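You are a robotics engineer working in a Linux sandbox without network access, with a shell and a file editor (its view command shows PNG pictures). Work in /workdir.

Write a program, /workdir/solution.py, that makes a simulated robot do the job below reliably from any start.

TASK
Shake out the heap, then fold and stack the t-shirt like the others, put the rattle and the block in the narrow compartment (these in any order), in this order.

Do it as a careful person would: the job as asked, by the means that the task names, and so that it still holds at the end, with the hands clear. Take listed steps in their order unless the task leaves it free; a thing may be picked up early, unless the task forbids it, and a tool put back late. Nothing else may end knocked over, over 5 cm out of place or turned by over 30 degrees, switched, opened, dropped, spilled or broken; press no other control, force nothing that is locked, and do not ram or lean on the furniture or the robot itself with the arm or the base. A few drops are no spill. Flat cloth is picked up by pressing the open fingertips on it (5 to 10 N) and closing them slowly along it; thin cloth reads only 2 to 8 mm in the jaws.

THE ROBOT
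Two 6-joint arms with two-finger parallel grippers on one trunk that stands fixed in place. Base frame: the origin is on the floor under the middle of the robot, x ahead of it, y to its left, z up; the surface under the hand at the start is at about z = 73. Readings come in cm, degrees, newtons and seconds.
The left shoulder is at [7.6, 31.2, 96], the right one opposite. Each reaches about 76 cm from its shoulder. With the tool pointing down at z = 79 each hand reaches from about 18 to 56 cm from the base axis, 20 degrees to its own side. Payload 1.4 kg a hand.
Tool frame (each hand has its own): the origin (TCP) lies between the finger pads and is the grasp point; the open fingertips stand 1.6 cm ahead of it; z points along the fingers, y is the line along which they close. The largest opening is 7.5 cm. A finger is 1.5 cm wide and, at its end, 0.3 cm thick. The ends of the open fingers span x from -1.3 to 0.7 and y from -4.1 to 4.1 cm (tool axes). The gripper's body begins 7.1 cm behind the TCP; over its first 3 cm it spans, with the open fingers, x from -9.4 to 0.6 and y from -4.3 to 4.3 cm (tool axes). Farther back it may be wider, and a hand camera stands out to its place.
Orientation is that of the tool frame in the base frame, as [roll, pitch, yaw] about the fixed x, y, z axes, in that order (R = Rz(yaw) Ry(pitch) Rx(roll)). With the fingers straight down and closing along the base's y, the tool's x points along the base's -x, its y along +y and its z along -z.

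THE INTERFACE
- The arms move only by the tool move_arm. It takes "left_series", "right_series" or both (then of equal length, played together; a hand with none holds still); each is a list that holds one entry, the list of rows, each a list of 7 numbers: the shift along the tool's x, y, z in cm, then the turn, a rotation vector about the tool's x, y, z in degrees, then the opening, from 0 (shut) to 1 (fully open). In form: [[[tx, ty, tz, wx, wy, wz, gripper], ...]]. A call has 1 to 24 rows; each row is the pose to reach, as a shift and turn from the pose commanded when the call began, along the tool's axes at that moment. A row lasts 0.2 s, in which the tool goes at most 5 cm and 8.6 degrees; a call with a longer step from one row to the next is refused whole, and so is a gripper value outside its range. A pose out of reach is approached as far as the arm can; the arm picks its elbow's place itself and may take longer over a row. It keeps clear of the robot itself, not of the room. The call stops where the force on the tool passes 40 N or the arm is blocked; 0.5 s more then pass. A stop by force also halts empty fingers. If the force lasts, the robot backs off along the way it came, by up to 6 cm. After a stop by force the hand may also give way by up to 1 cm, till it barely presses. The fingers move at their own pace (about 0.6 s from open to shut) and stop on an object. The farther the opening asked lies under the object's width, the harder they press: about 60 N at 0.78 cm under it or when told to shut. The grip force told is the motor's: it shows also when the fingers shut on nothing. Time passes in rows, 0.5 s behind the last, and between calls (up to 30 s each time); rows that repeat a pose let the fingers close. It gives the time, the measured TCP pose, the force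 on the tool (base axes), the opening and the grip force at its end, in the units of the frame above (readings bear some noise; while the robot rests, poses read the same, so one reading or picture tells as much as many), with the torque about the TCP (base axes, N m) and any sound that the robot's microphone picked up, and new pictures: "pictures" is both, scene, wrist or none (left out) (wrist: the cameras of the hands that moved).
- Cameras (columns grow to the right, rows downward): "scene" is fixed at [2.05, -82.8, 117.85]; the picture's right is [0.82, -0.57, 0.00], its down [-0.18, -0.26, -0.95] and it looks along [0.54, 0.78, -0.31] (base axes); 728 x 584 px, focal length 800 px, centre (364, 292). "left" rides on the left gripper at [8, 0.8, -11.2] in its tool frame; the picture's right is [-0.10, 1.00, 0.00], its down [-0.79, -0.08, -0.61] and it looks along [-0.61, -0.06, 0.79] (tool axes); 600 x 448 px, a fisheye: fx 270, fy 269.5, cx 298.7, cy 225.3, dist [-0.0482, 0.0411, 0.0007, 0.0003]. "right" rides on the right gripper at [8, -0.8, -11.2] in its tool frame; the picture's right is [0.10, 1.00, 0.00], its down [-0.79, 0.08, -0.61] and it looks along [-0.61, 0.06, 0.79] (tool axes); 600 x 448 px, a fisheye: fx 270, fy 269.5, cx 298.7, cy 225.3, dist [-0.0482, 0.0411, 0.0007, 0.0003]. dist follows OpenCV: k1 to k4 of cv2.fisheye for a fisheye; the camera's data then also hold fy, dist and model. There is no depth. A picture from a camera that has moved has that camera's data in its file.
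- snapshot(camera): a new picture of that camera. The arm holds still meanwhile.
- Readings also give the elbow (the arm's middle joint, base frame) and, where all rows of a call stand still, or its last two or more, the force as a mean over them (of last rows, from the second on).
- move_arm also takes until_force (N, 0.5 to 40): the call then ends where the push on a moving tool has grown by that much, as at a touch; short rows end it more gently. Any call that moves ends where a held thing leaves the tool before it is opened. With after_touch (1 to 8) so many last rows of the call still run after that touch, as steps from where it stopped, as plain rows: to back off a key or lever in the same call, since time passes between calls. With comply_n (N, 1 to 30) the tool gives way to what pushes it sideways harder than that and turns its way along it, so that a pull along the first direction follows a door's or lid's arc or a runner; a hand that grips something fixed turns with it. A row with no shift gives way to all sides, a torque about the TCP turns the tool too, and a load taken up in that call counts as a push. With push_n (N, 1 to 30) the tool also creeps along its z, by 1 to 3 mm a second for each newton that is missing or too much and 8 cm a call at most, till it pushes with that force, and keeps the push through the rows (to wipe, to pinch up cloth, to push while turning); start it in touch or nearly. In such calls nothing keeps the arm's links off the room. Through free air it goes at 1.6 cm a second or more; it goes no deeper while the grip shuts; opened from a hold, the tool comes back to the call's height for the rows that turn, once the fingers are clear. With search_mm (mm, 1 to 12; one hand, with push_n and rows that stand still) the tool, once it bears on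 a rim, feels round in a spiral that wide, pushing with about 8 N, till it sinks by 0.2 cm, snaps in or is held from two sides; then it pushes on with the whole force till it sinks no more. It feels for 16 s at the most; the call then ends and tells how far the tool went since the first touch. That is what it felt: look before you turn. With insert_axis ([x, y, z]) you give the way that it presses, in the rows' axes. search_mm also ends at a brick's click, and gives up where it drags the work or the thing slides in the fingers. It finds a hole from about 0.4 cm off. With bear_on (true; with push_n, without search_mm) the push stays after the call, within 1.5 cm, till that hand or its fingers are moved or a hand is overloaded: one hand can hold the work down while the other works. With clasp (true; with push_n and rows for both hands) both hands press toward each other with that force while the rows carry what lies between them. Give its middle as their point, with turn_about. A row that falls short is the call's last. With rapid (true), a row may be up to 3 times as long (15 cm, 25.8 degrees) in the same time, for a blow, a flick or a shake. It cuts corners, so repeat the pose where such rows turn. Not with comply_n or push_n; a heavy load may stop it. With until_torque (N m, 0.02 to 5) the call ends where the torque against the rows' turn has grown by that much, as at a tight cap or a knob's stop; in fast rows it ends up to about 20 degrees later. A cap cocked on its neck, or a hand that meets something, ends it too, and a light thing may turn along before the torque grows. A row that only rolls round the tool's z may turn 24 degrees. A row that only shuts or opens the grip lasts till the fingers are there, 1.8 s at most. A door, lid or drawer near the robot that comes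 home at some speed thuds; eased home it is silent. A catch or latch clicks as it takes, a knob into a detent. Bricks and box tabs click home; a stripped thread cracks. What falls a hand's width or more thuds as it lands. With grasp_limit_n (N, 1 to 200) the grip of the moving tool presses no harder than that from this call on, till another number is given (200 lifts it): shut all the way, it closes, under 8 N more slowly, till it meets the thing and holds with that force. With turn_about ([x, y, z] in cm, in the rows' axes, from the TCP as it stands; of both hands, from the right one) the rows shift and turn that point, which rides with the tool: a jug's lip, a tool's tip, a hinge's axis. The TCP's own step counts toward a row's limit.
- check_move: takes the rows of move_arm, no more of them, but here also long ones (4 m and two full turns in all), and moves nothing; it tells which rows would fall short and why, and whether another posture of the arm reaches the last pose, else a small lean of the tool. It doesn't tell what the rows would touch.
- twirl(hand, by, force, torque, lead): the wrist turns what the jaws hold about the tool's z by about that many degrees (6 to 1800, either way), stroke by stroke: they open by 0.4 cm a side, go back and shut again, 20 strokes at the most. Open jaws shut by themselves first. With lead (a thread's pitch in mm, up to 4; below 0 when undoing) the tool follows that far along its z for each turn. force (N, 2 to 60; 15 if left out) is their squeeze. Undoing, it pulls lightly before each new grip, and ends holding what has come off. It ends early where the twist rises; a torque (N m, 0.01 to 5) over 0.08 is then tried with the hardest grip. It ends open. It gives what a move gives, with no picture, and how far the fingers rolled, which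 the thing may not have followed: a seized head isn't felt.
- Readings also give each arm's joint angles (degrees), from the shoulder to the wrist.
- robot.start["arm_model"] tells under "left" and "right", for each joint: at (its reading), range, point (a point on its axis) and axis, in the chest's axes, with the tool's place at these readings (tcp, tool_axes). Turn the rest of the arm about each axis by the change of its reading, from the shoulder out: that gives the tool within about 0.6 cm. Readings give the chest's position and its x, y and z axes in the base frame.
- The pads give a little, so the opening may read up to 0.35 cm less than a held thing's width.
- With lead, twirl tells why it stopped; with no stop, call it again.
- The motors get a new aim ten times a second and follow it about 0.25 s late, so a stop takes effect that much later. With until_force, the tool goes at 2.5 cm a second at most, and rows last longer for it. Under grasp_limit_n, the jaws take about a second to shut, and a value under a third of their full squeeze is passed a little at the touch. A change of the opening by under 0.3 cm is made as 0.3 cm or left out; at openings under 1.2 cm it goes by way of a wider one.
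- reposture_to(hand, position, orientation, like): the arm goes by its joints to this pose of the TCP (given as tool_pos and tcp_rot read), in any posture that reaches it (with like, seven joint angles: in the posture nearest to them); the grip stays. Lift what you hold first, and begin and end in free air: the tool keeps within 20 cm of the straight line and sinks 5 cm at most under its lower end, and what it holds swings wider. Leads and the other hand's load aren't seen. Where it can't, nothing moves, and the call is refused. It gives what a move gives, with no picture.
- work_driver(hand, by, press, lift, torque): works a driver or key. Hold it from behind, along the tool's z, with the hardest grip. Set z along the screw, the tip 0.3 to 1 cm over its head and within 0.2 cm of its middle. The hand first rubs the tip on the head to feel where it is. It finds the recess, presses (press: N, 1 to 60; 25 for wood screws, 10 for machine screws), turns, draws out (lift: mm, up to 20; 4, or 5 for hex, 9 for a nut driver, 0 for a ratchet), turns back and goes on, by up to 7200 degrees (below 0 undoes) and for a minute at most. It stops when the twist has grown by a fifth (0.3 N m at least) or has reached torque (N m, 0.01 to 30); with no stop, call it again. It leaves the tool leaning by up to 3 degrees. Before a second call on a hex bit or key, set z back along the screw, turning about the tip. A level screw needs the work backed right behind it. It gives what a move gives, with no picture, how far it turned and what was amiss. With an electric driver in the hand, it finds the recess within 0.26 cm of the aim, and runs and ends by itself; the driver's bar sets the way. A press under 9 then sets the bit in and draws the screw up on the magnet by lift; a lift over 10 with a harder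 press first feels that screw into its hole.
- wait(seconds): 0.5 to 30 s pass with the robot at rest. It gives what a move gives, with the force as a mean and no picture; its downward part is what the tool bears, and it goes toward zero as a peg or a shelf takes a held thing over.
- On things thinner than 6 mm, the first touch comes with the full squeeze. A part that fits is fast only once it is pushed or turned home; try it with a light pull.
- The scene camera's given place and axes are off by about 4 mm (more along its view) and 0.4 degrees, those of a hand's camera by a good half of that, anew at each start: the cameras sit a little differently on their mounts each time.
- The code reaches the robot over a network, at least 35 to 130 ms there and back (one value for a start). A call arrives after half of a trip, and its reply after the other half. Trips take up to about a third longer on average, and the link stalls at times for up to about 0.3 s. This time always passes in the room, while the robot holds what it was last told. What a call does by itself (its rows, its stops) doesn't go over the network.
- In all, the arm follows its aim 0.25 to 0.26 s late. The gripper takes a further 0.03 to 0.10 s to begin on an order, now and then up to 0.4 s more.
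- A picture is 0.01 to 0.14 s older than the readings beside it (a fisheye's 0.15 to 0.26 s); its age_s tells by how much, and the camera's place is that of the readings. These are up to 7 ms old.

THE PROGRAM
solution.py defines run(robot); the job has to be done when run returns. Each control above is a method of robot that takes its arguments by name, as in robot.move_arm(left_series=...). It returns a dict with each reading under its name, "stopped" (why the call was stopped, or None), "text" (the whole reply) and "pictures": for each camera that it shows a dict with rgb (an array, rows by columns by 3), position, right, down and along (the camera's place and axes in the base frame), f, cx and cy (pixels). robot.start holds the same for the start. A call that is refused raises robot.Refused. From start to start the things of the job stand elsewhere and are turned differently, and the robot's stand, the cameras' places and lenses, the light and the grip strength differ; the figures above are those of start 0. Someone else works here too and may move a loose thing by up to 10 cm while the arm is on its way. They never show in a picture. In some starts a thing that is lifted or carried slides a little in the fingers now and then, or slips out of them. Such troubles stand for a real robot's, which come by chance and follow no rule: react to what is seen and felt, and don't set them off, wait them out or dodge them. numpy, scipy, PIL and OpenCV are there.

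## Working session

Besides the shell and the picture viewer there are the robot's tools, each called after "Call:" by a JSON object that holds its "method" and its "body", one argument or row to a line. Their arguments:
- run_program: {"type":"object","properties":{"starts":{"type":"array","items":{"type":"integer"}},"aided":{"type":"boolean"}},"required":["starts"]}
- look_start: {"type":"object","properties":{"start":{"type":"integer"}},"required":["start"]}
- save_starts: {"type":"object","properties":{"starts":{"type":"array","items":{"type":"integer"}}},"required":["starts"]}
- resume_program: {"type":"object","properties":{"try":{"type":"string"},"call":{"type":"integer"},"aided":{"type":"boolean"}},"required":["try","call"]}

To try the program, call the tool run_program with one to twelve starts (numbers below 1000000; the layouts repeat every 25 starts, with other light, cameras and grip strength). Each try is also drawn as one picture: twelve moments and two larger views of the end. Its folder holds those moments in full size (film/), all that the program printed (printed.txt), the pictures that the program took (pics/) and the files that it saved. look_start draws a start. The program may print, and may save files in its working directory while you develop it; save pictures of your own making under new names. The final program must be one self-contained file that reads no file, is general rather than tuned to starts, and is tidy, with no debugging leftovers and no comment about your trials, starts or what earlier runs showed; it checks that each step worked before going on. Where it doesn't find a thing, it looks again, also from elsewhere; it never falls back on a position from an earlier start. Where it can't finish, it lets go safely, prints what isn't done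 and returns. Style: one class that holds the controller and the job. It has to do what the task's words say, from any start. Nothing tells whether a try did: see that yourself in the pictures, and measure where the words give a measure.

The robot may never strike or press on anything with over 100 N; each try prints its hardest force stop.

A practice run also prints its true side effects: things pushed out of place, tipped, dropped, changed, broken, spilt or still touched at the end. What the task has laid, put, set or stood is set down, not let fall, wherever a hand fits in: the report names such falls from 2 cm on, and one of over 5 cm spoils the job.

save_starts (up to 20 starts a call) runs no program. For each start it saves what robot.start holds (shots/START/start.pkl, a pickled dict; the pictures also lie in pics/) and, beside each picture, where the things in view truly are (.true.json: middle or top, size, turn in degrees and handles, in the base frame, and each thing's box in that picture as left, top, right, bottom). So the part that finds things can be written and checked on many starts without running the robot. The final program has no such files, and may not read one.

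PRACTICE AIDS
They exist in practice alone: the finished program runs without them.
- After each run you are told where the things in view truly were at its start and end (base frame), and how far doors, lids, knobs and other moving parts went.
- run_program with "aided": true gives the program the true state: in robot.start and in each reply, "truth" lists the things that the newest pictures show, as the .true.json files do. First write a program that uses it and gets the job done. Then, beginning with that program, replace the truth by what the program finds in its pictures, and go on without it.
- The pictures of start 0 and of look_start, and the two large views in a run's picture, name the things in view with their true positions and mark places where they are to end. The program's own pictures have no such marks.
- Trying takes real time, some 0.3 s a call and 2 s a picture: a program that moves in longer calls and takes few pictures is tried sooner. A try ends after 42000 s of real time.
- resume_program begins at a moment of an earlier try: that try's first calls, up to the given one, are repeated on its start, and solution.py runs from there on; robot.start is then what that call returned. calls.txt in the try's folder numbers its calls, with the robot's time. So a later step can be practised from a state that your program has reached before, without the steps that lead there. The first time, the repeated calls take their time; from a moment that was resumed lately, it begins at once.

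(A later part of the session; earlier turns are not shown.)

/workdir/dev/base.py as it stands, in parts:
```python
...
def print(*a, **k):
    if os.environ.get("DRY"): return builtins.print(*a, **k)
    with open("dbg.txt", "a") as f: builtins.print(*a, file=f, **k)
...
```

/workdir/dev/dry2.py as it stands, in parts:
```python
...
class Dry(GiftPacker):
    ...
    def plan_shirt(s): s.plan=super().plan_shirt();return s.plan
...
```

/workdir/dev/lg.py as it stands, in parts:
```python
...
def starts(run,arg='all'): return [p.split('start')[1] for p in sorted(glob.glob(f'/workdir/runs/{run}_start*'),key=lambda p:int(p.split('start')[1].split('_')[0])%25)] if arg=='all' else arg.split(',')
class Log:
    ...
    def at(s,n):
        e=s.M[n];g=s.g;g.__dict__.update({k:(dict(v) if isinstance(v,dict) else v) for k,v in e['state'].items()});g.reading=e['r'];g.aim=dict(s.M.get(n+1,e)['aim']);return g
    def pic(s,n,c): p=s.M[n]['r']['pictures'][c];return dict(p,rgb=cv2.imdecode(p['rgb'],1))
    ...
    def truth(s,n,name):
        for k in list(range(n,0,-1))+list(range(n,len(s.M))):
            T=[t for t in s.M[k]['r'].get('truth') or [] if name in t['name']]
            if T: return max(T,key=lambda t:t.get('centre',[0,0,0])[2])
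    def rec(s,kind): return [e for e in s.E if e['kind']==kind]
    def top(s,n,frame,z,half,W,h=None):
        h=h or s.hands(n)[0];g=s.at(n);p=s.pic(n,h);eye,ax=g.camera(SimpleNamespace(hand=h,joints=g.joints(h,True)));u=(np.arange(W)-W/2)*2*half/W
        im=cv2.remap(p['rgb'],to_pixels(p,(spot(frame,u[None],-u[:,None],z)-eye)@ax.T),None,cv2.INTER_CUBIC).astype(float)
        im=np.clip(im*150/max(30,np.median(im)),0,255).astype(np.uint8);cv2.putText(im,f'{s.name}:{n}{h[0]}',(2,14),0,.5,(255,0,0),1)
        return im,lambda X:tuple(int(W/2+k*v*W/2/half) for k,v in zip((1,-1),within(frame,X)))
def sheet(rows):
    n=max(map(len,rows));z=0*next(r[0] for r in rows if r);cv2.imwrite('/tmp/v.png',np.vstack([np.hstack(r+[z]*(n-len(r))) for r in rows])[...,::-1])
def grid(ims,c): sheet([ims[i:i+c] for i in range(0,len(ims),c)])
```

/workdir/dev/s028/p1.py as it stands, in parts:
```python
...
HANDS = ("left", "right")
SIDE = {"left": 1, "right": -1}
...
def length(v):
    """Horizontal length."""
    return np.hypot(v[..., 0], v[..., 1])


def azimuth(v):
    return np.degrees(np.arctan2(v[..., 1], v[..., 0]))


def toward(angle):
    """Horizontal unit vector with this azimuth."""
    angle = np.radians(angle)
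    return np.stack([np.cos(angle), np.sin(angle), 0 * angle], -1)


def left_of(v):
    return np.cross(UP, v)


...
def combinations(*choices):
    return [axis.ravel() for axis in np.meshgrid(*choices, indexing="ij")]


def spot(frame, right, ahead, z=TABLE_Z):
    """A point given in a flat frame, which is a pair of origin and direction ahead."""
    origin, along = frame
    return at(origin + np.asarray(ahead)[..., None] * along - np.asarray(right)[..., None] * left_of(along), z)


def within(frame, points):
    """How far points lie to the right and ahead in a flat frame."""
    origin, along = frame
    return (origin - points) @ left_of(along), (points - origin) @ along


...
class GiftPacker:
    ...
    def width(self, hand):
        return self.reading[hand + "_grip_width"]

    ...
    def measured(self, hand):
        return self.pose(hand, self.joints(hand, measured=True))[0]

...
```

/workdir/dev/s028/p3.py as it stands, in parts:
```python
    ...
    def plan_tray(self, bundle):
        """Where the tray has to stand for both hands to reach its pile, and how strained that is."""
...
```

View /tmp/v.png

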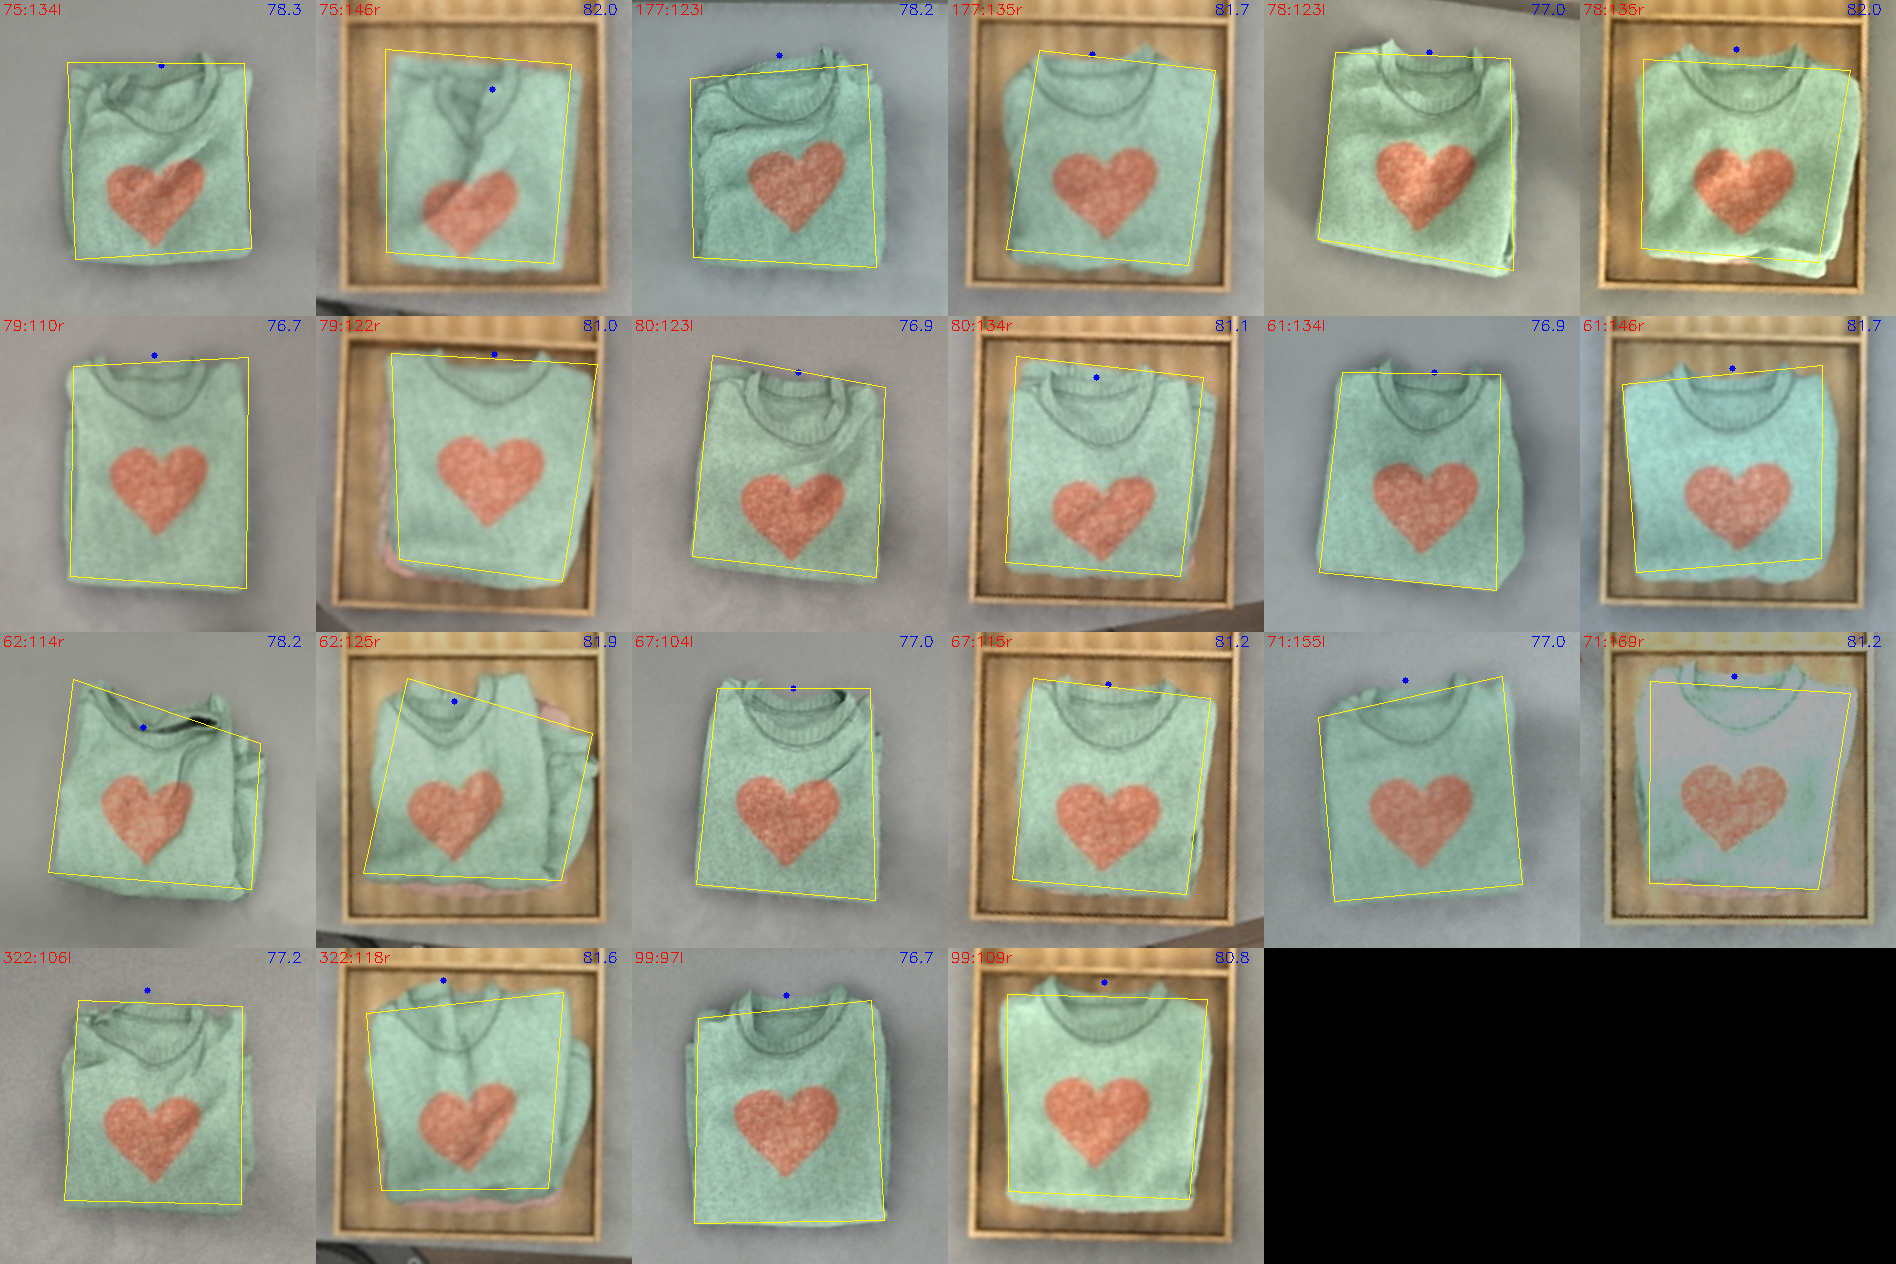

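```bash
cd /workdir/dev; cat hf.py; cat > t26.py <<'E'
"""half fold in pictures: strip with grips, wrist views when shut and when laid over, scene, bundle"""
from lg import *
rows=[];W=300
for a in sys.argv[1:]:
    run,s=a.split(':');L=Log(run,s);e=[e for e in L.rec('axis') if 'fold' in e['stage']][-1];top,size=e['out'];n=e['n']
    p=[e for e in L.rec('pinch') if e['stage'][-2:]==['fold','pinch_end']][-1];t=[e for e in L.rec('turn_over') if e['stage'][-1]=='fold'][-1]
    im,px=L.top(n,(spot(top,0,8),top[1]),74,13,W)
    for h,(tip,rot) in p['out'].items(): cv2.line(im,px(tip+rot[:,1]*2.44),px(tip-rot[:,1]*2.44),(0,0,255) if h=='left' else (255,0,0),1)
    def w(n,c):
        I=L.pic(n,c)['rgb'];I=I[60:400,130:470] if c!='scene' else I
        if c=='scene':
            P=L.pic(n,c);X=np.mean([L.at(n).measured(h) for h in HANDS],0);r=(X-P['position'])@np.array([P['right'],P['down'],P['along']]).T;u=r[:2]/r[2]*P['f']+[P['cx'],P['cy']]
            k=int(36*P['f']/r[2]);I=cv2.getRectSubPix(I,(k,k),tuple(map(float,u)))
        return cv2.resize(I,(W,W))
    b=[e for e in L.rec('axis') if 'stack' in e['stage']][0]
    rows.append([im,w(p['n'],'left'),w(p['n'],'right'),w(t['n'],'left'),w(t['n'],'right'),w(t['n'],'scene'),L.top(b['n'],(spot(top,0,size-9),top[1]),75,15,W)[0]])
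sheet(rows)
E
python t26.py 028:75 028:62 028:322 028:80 028:99 028:71
```

```text
"""hf.py RUNS: the half fold: fingertips and true neck in the strip's frame (0 = shoulder end), and the bundle's extent"""
from lg import *
for run in sys.argv[1].split(','):
  for s in starts(run):
    L=Log(run,s);A=[e for e in L.rec('axis') if 'fold' in e['stage']];B=[e for e in L.rec('axis') if 'stack' in e['stage']]
    if not B: continue
    top,size=A[-1]['out'];ns=[n for n in L.M if 'fold' in L.M[n]['stage'] and n>A[-1]['n']];o=f'{run} {s:>3} len {size:.1f}'
    def st(n): g=L.at(n);return np.array([within(top,g.measured(h)) for h in HANDS])
    def nk(n): return np.array(within(top,np.array(L.truth(n,'green')['neck'])))
    def hm(n): return np.array(within(top,np.array(L.truth(n,'green')['own_corners'][:2]).mean(0)))
    p=[n for n in ns if L.M[n]['stage'][-2:]==['pinch','jaws']];t=[n for n in ns if 'turn_over' in L.M[n]['stage']][-1];b,bs=B[0]['out'];g=L.at(p[-1])
    o+=f" n{nk(A[-1]['n'])} x{len(p)} w{g.width('left')}/{g.width('right')} rel{nk(p[-1])-st(p[-1]).mean(0)} | over f{st(t).mean(0)-[0,size]} rel{nk(t)-st(t).mean(0)} | rls{nk(B[0]['n'])-nk(t)} end{nk(B[0]['n'])-[0,size]} dhem{hm(B[0]['n'])-hm(A[-1]['n'])} crease {size-within(top,b[0])[1]:.1f} size {bs:.1f}"
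    print(o)Traceback (most recent call last):
  File "/workdir/dev/t26.py", line 16, in <module>
    rows.append([im,w(p['n'],'left'),w(p['n'],'right'),w(t['n'],'left'),w(t['n'],'right'),w(t['n'],'scene'),L.top(b['n'],(spot(top,0,size-9),top[1]),75,15,W)[0]])
                                     ~^^^^^^^^^^^^^^^^
  File "/workdir/dev/t26.py", line 10, in w
    I=L.pic(n,c)['rgb'];I=I[60:400,130:470] if c!='scene' else I
      ~~~~~^^^^^
  File "/workdir/dev/lg.py", line 14, in pic
    def pic(s,n,c): p=s.M[n]['r']['pictures'][c];return dict(p,rgb=cv2.imdecode(p['rgb'],1))
                      ~~~~~~~~~~~~~~~~~~~~~~~^^^
KeyError: 'right'
```

View /tmp/v.png

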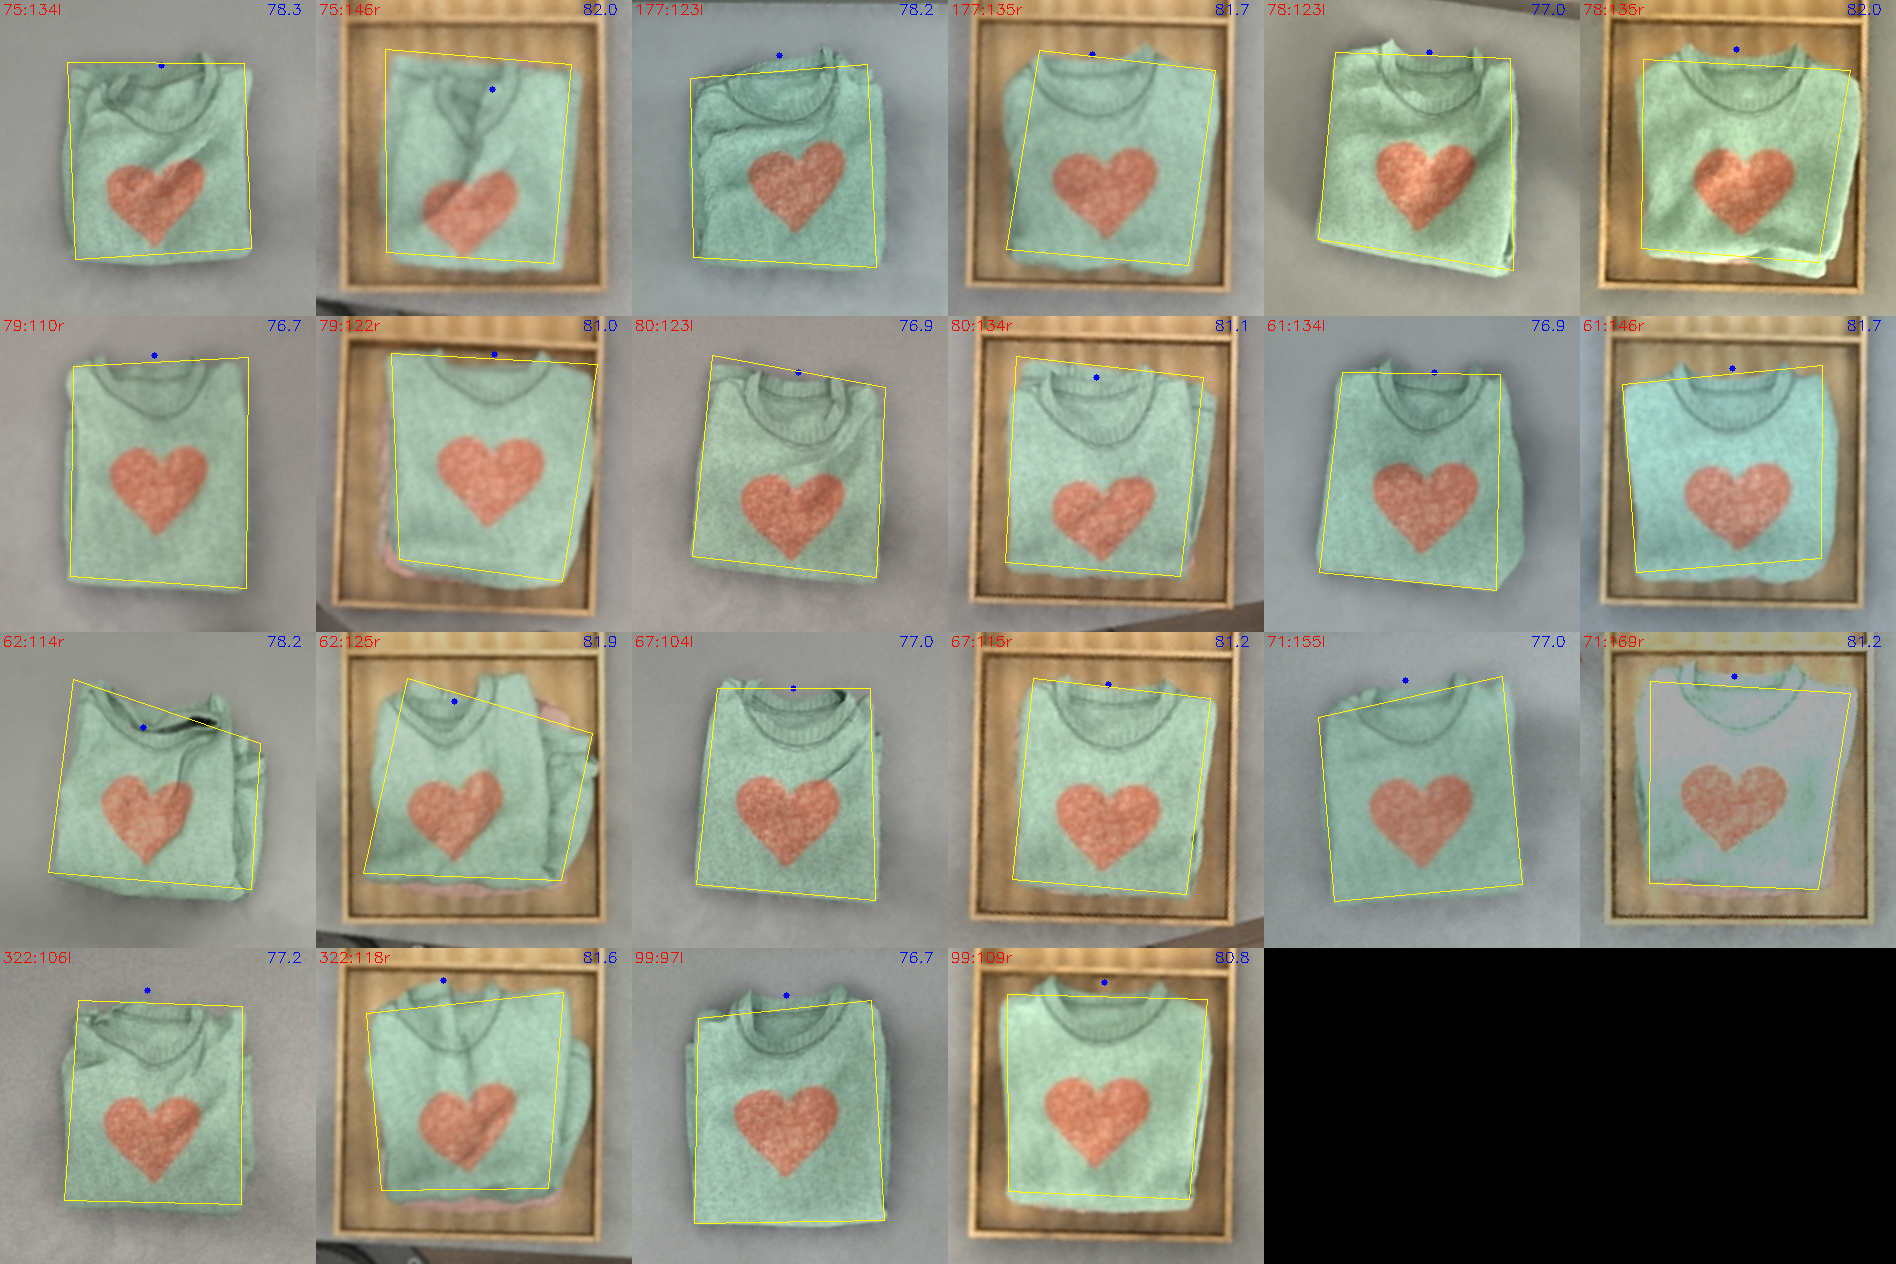

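```bash
cd /workdir/dev; python - <<'E'
t=open('t26.py').read()
t=t.replace("        I=L.pic(n,c)['rgb']","        while c not in L.M[n]['r']['pictures']: n-=1\n        I=L.pic(n,c)['rgb']",1) if 'while c not' not in t else t
open('t26.py','w').write(t)
E
python t26.py 028:75 028:62 028:322 028:80 028:99 028:71 && echo ok
```

```text
ok
```

View /tmp/v.png

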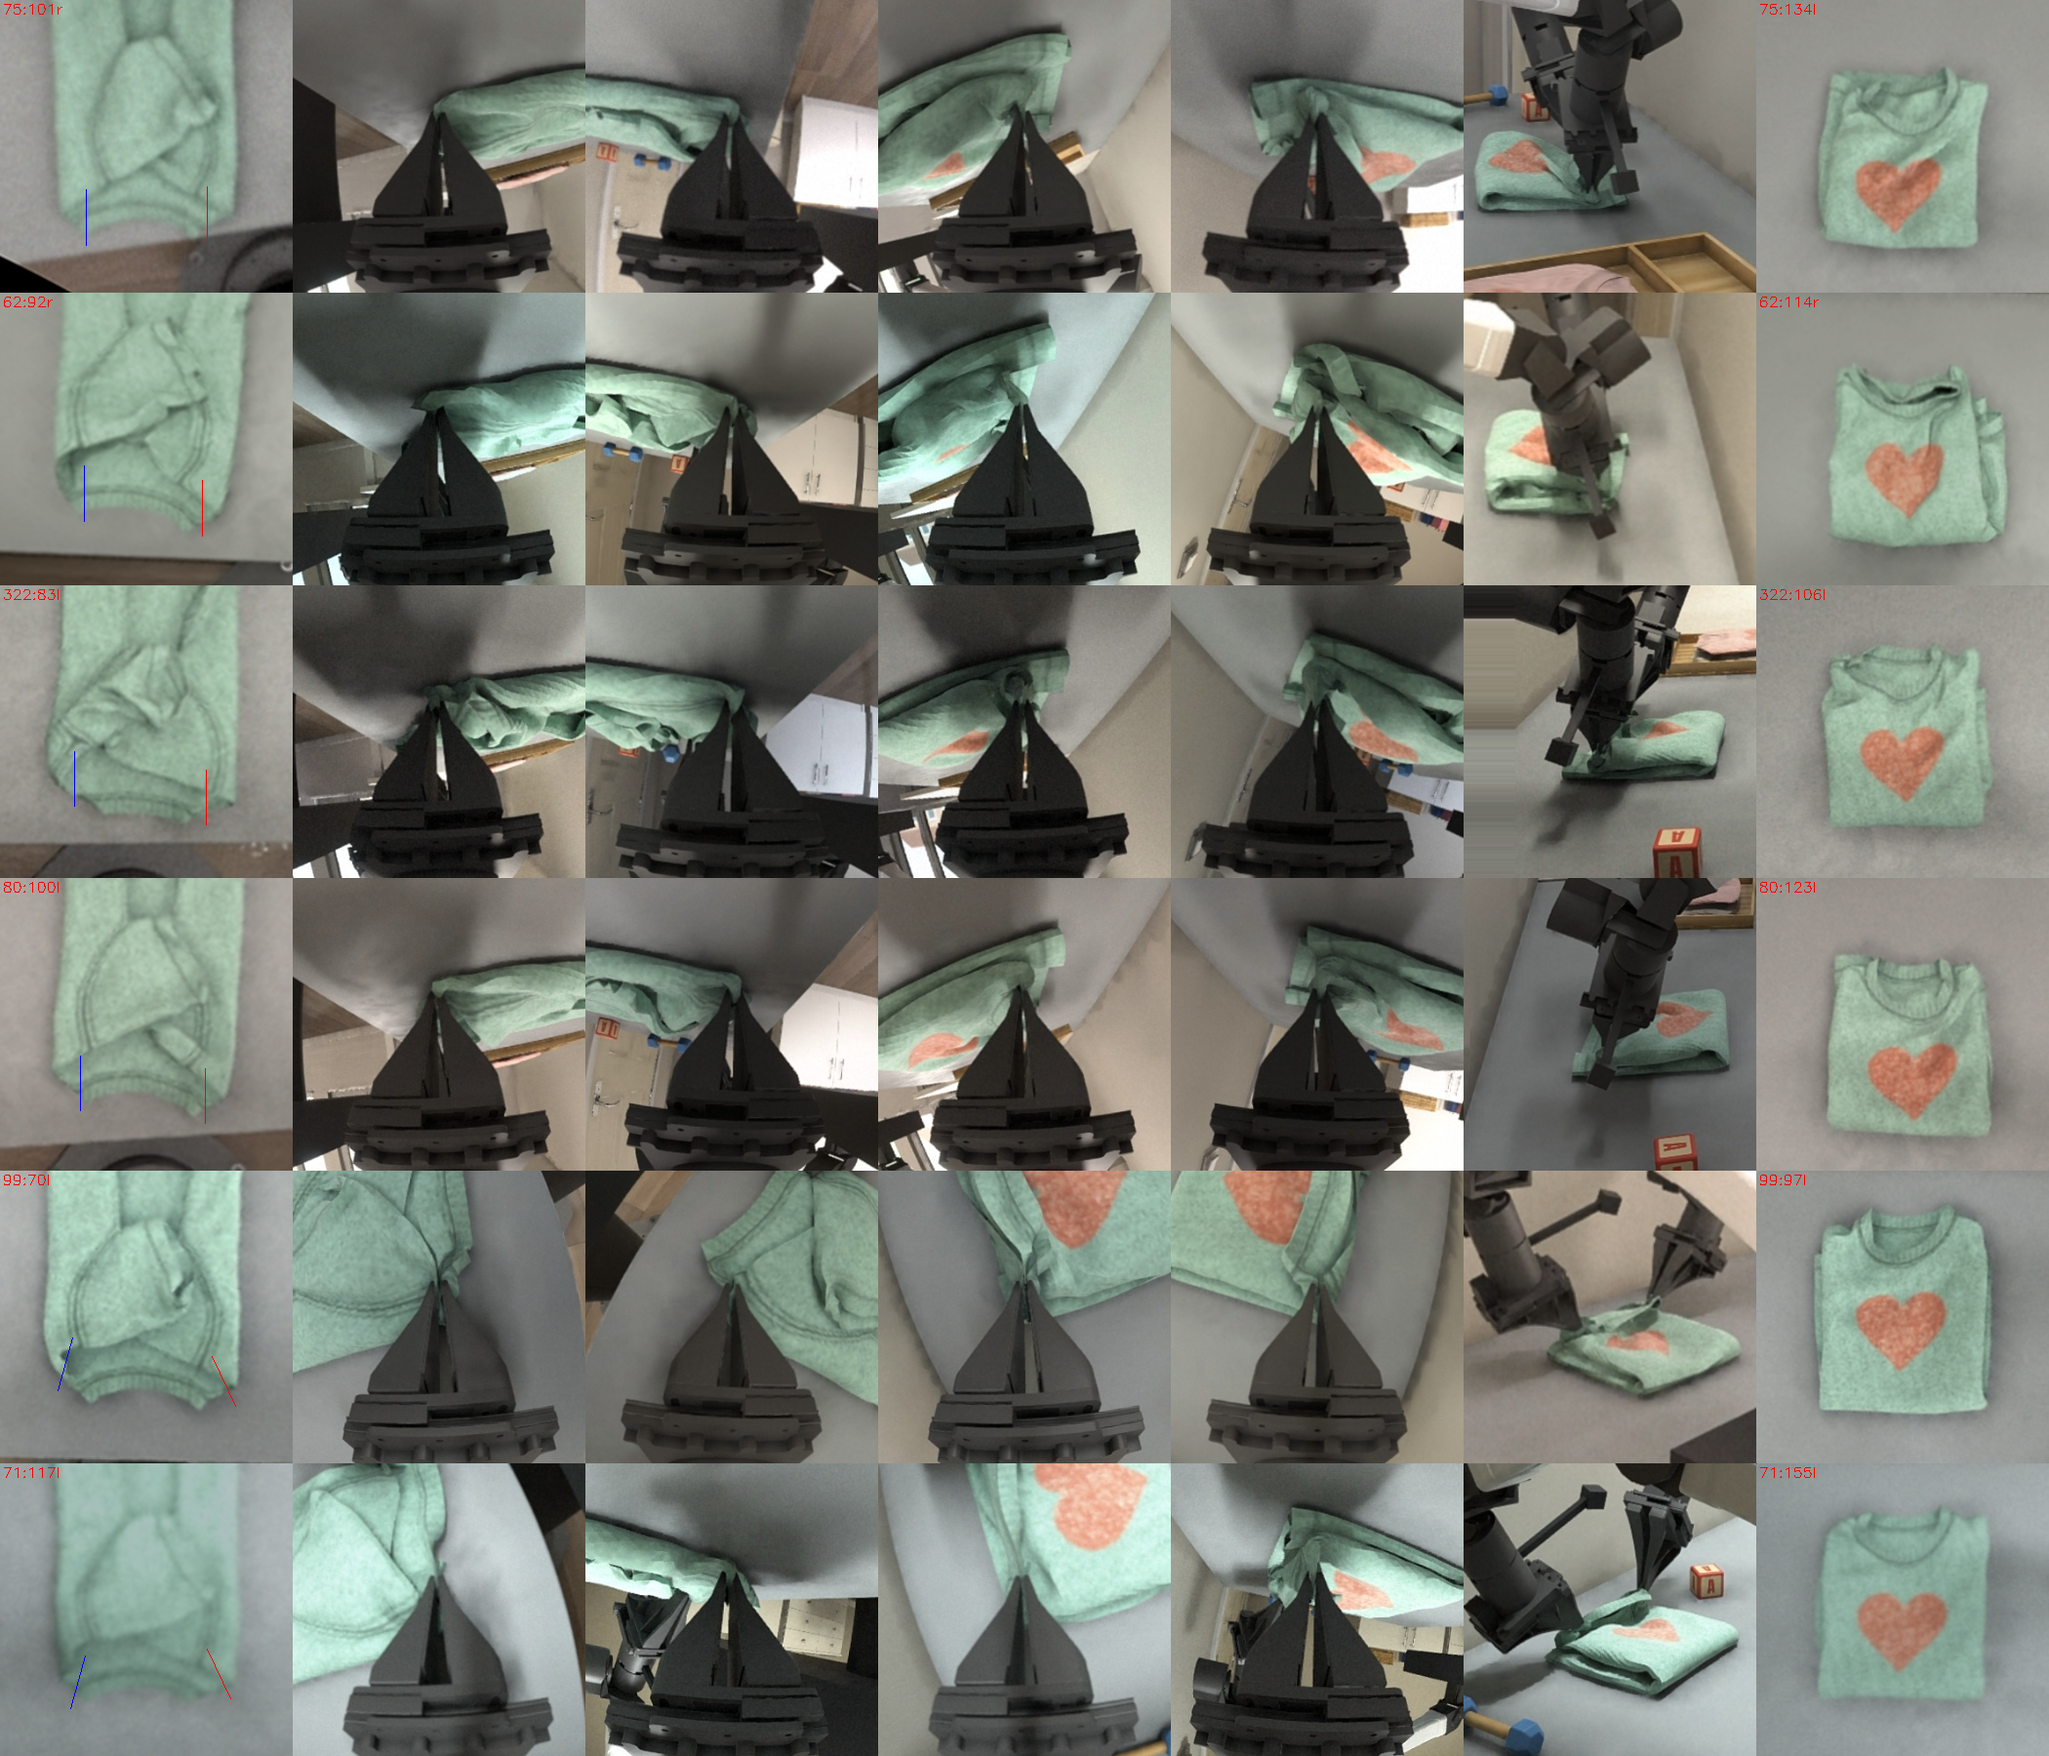

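```bash
cd /workdir/dev; cat > t27.py <<'E'
"""bundles with the half-fold's grip figures"""
from lg import *
R=[];W=200
for run in sys.argv[1].split(','):
  for s in starts(run):
    L=Log(run,s);B=[e for e in L.rec('axis') if 'stack' in e['stage']]
    if not B: continue
    e=[e for e in L.rec('axis') if 'fold' in e['stage']][-1];top,size=e['out']
    p=[e for e in L.rec('pinch') if e['stage'][-2:]==['fold','pinch_end']][-1];t=[e for e in L.rec('turn_over') if e['stage'][-1]=='fold'][-1]
    g=L.at(p['n']);P=np.array([within(top,g.measured(h)) for h in HANDS]);w=[g.width(h) for h in HANDS];d=[]
    for h in HANDS:
        rot=p['out'][h][1];inw=-SIDE[h]*left_of(top[1]);y=rot[:,1]*np.sign(rot[:,1]@top[1])
        d.append(('U' if rot[:,0]@inw>0 else 'D',np.degrees(np.arcsin(rot[:,2]@inw)),np.degrees(np.arcsin(y@inw))))
    g=L.at(t['n']);Q=np.array([within(top,g.measured(h)) for h in HANDS]);z=[g.measured(h)[2] for h in HANDS]
    nk=np.array(within(top,np.array(L.truth(e['n'],'green')['neck'])))
    im=L.top(B[0]['n'],(spot(top,0,size-10.5),top[1]),75,15.5,W)[0];im[:17]=255
    cv2.putText(im,f"{run[1:]}:{s} {d[0][0]}{d[1][0]} t{d[0][2]:.0f},{d[1][2]:.0f} l{d[0][1]:.0f},{d[1][1]:.0f}",(1,12),0,.42,(0,0,0),1)
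    im[-15:]=255;cv2.putText(im,f"x{P[0,0]-nk[0]:.1f},{P[1,0]-nk[0]:.1f} y{P[0,1]-nk[1]:.1f},{P[1,1]-nk[1]:.1f} {np.ptp(Q[:,0])-np.ptp(P[:,0]):+.1f}",(1,W-3),0,.42,(0,0,0),1)
    R.append((P[0,1]-P[1,1],im))
R.sort(key=lambda r:r[0]);grid([r[1] for r in R],10);print(len(R))
E
python t27.py 023,024,025,026,027,028
```

```text
62
```

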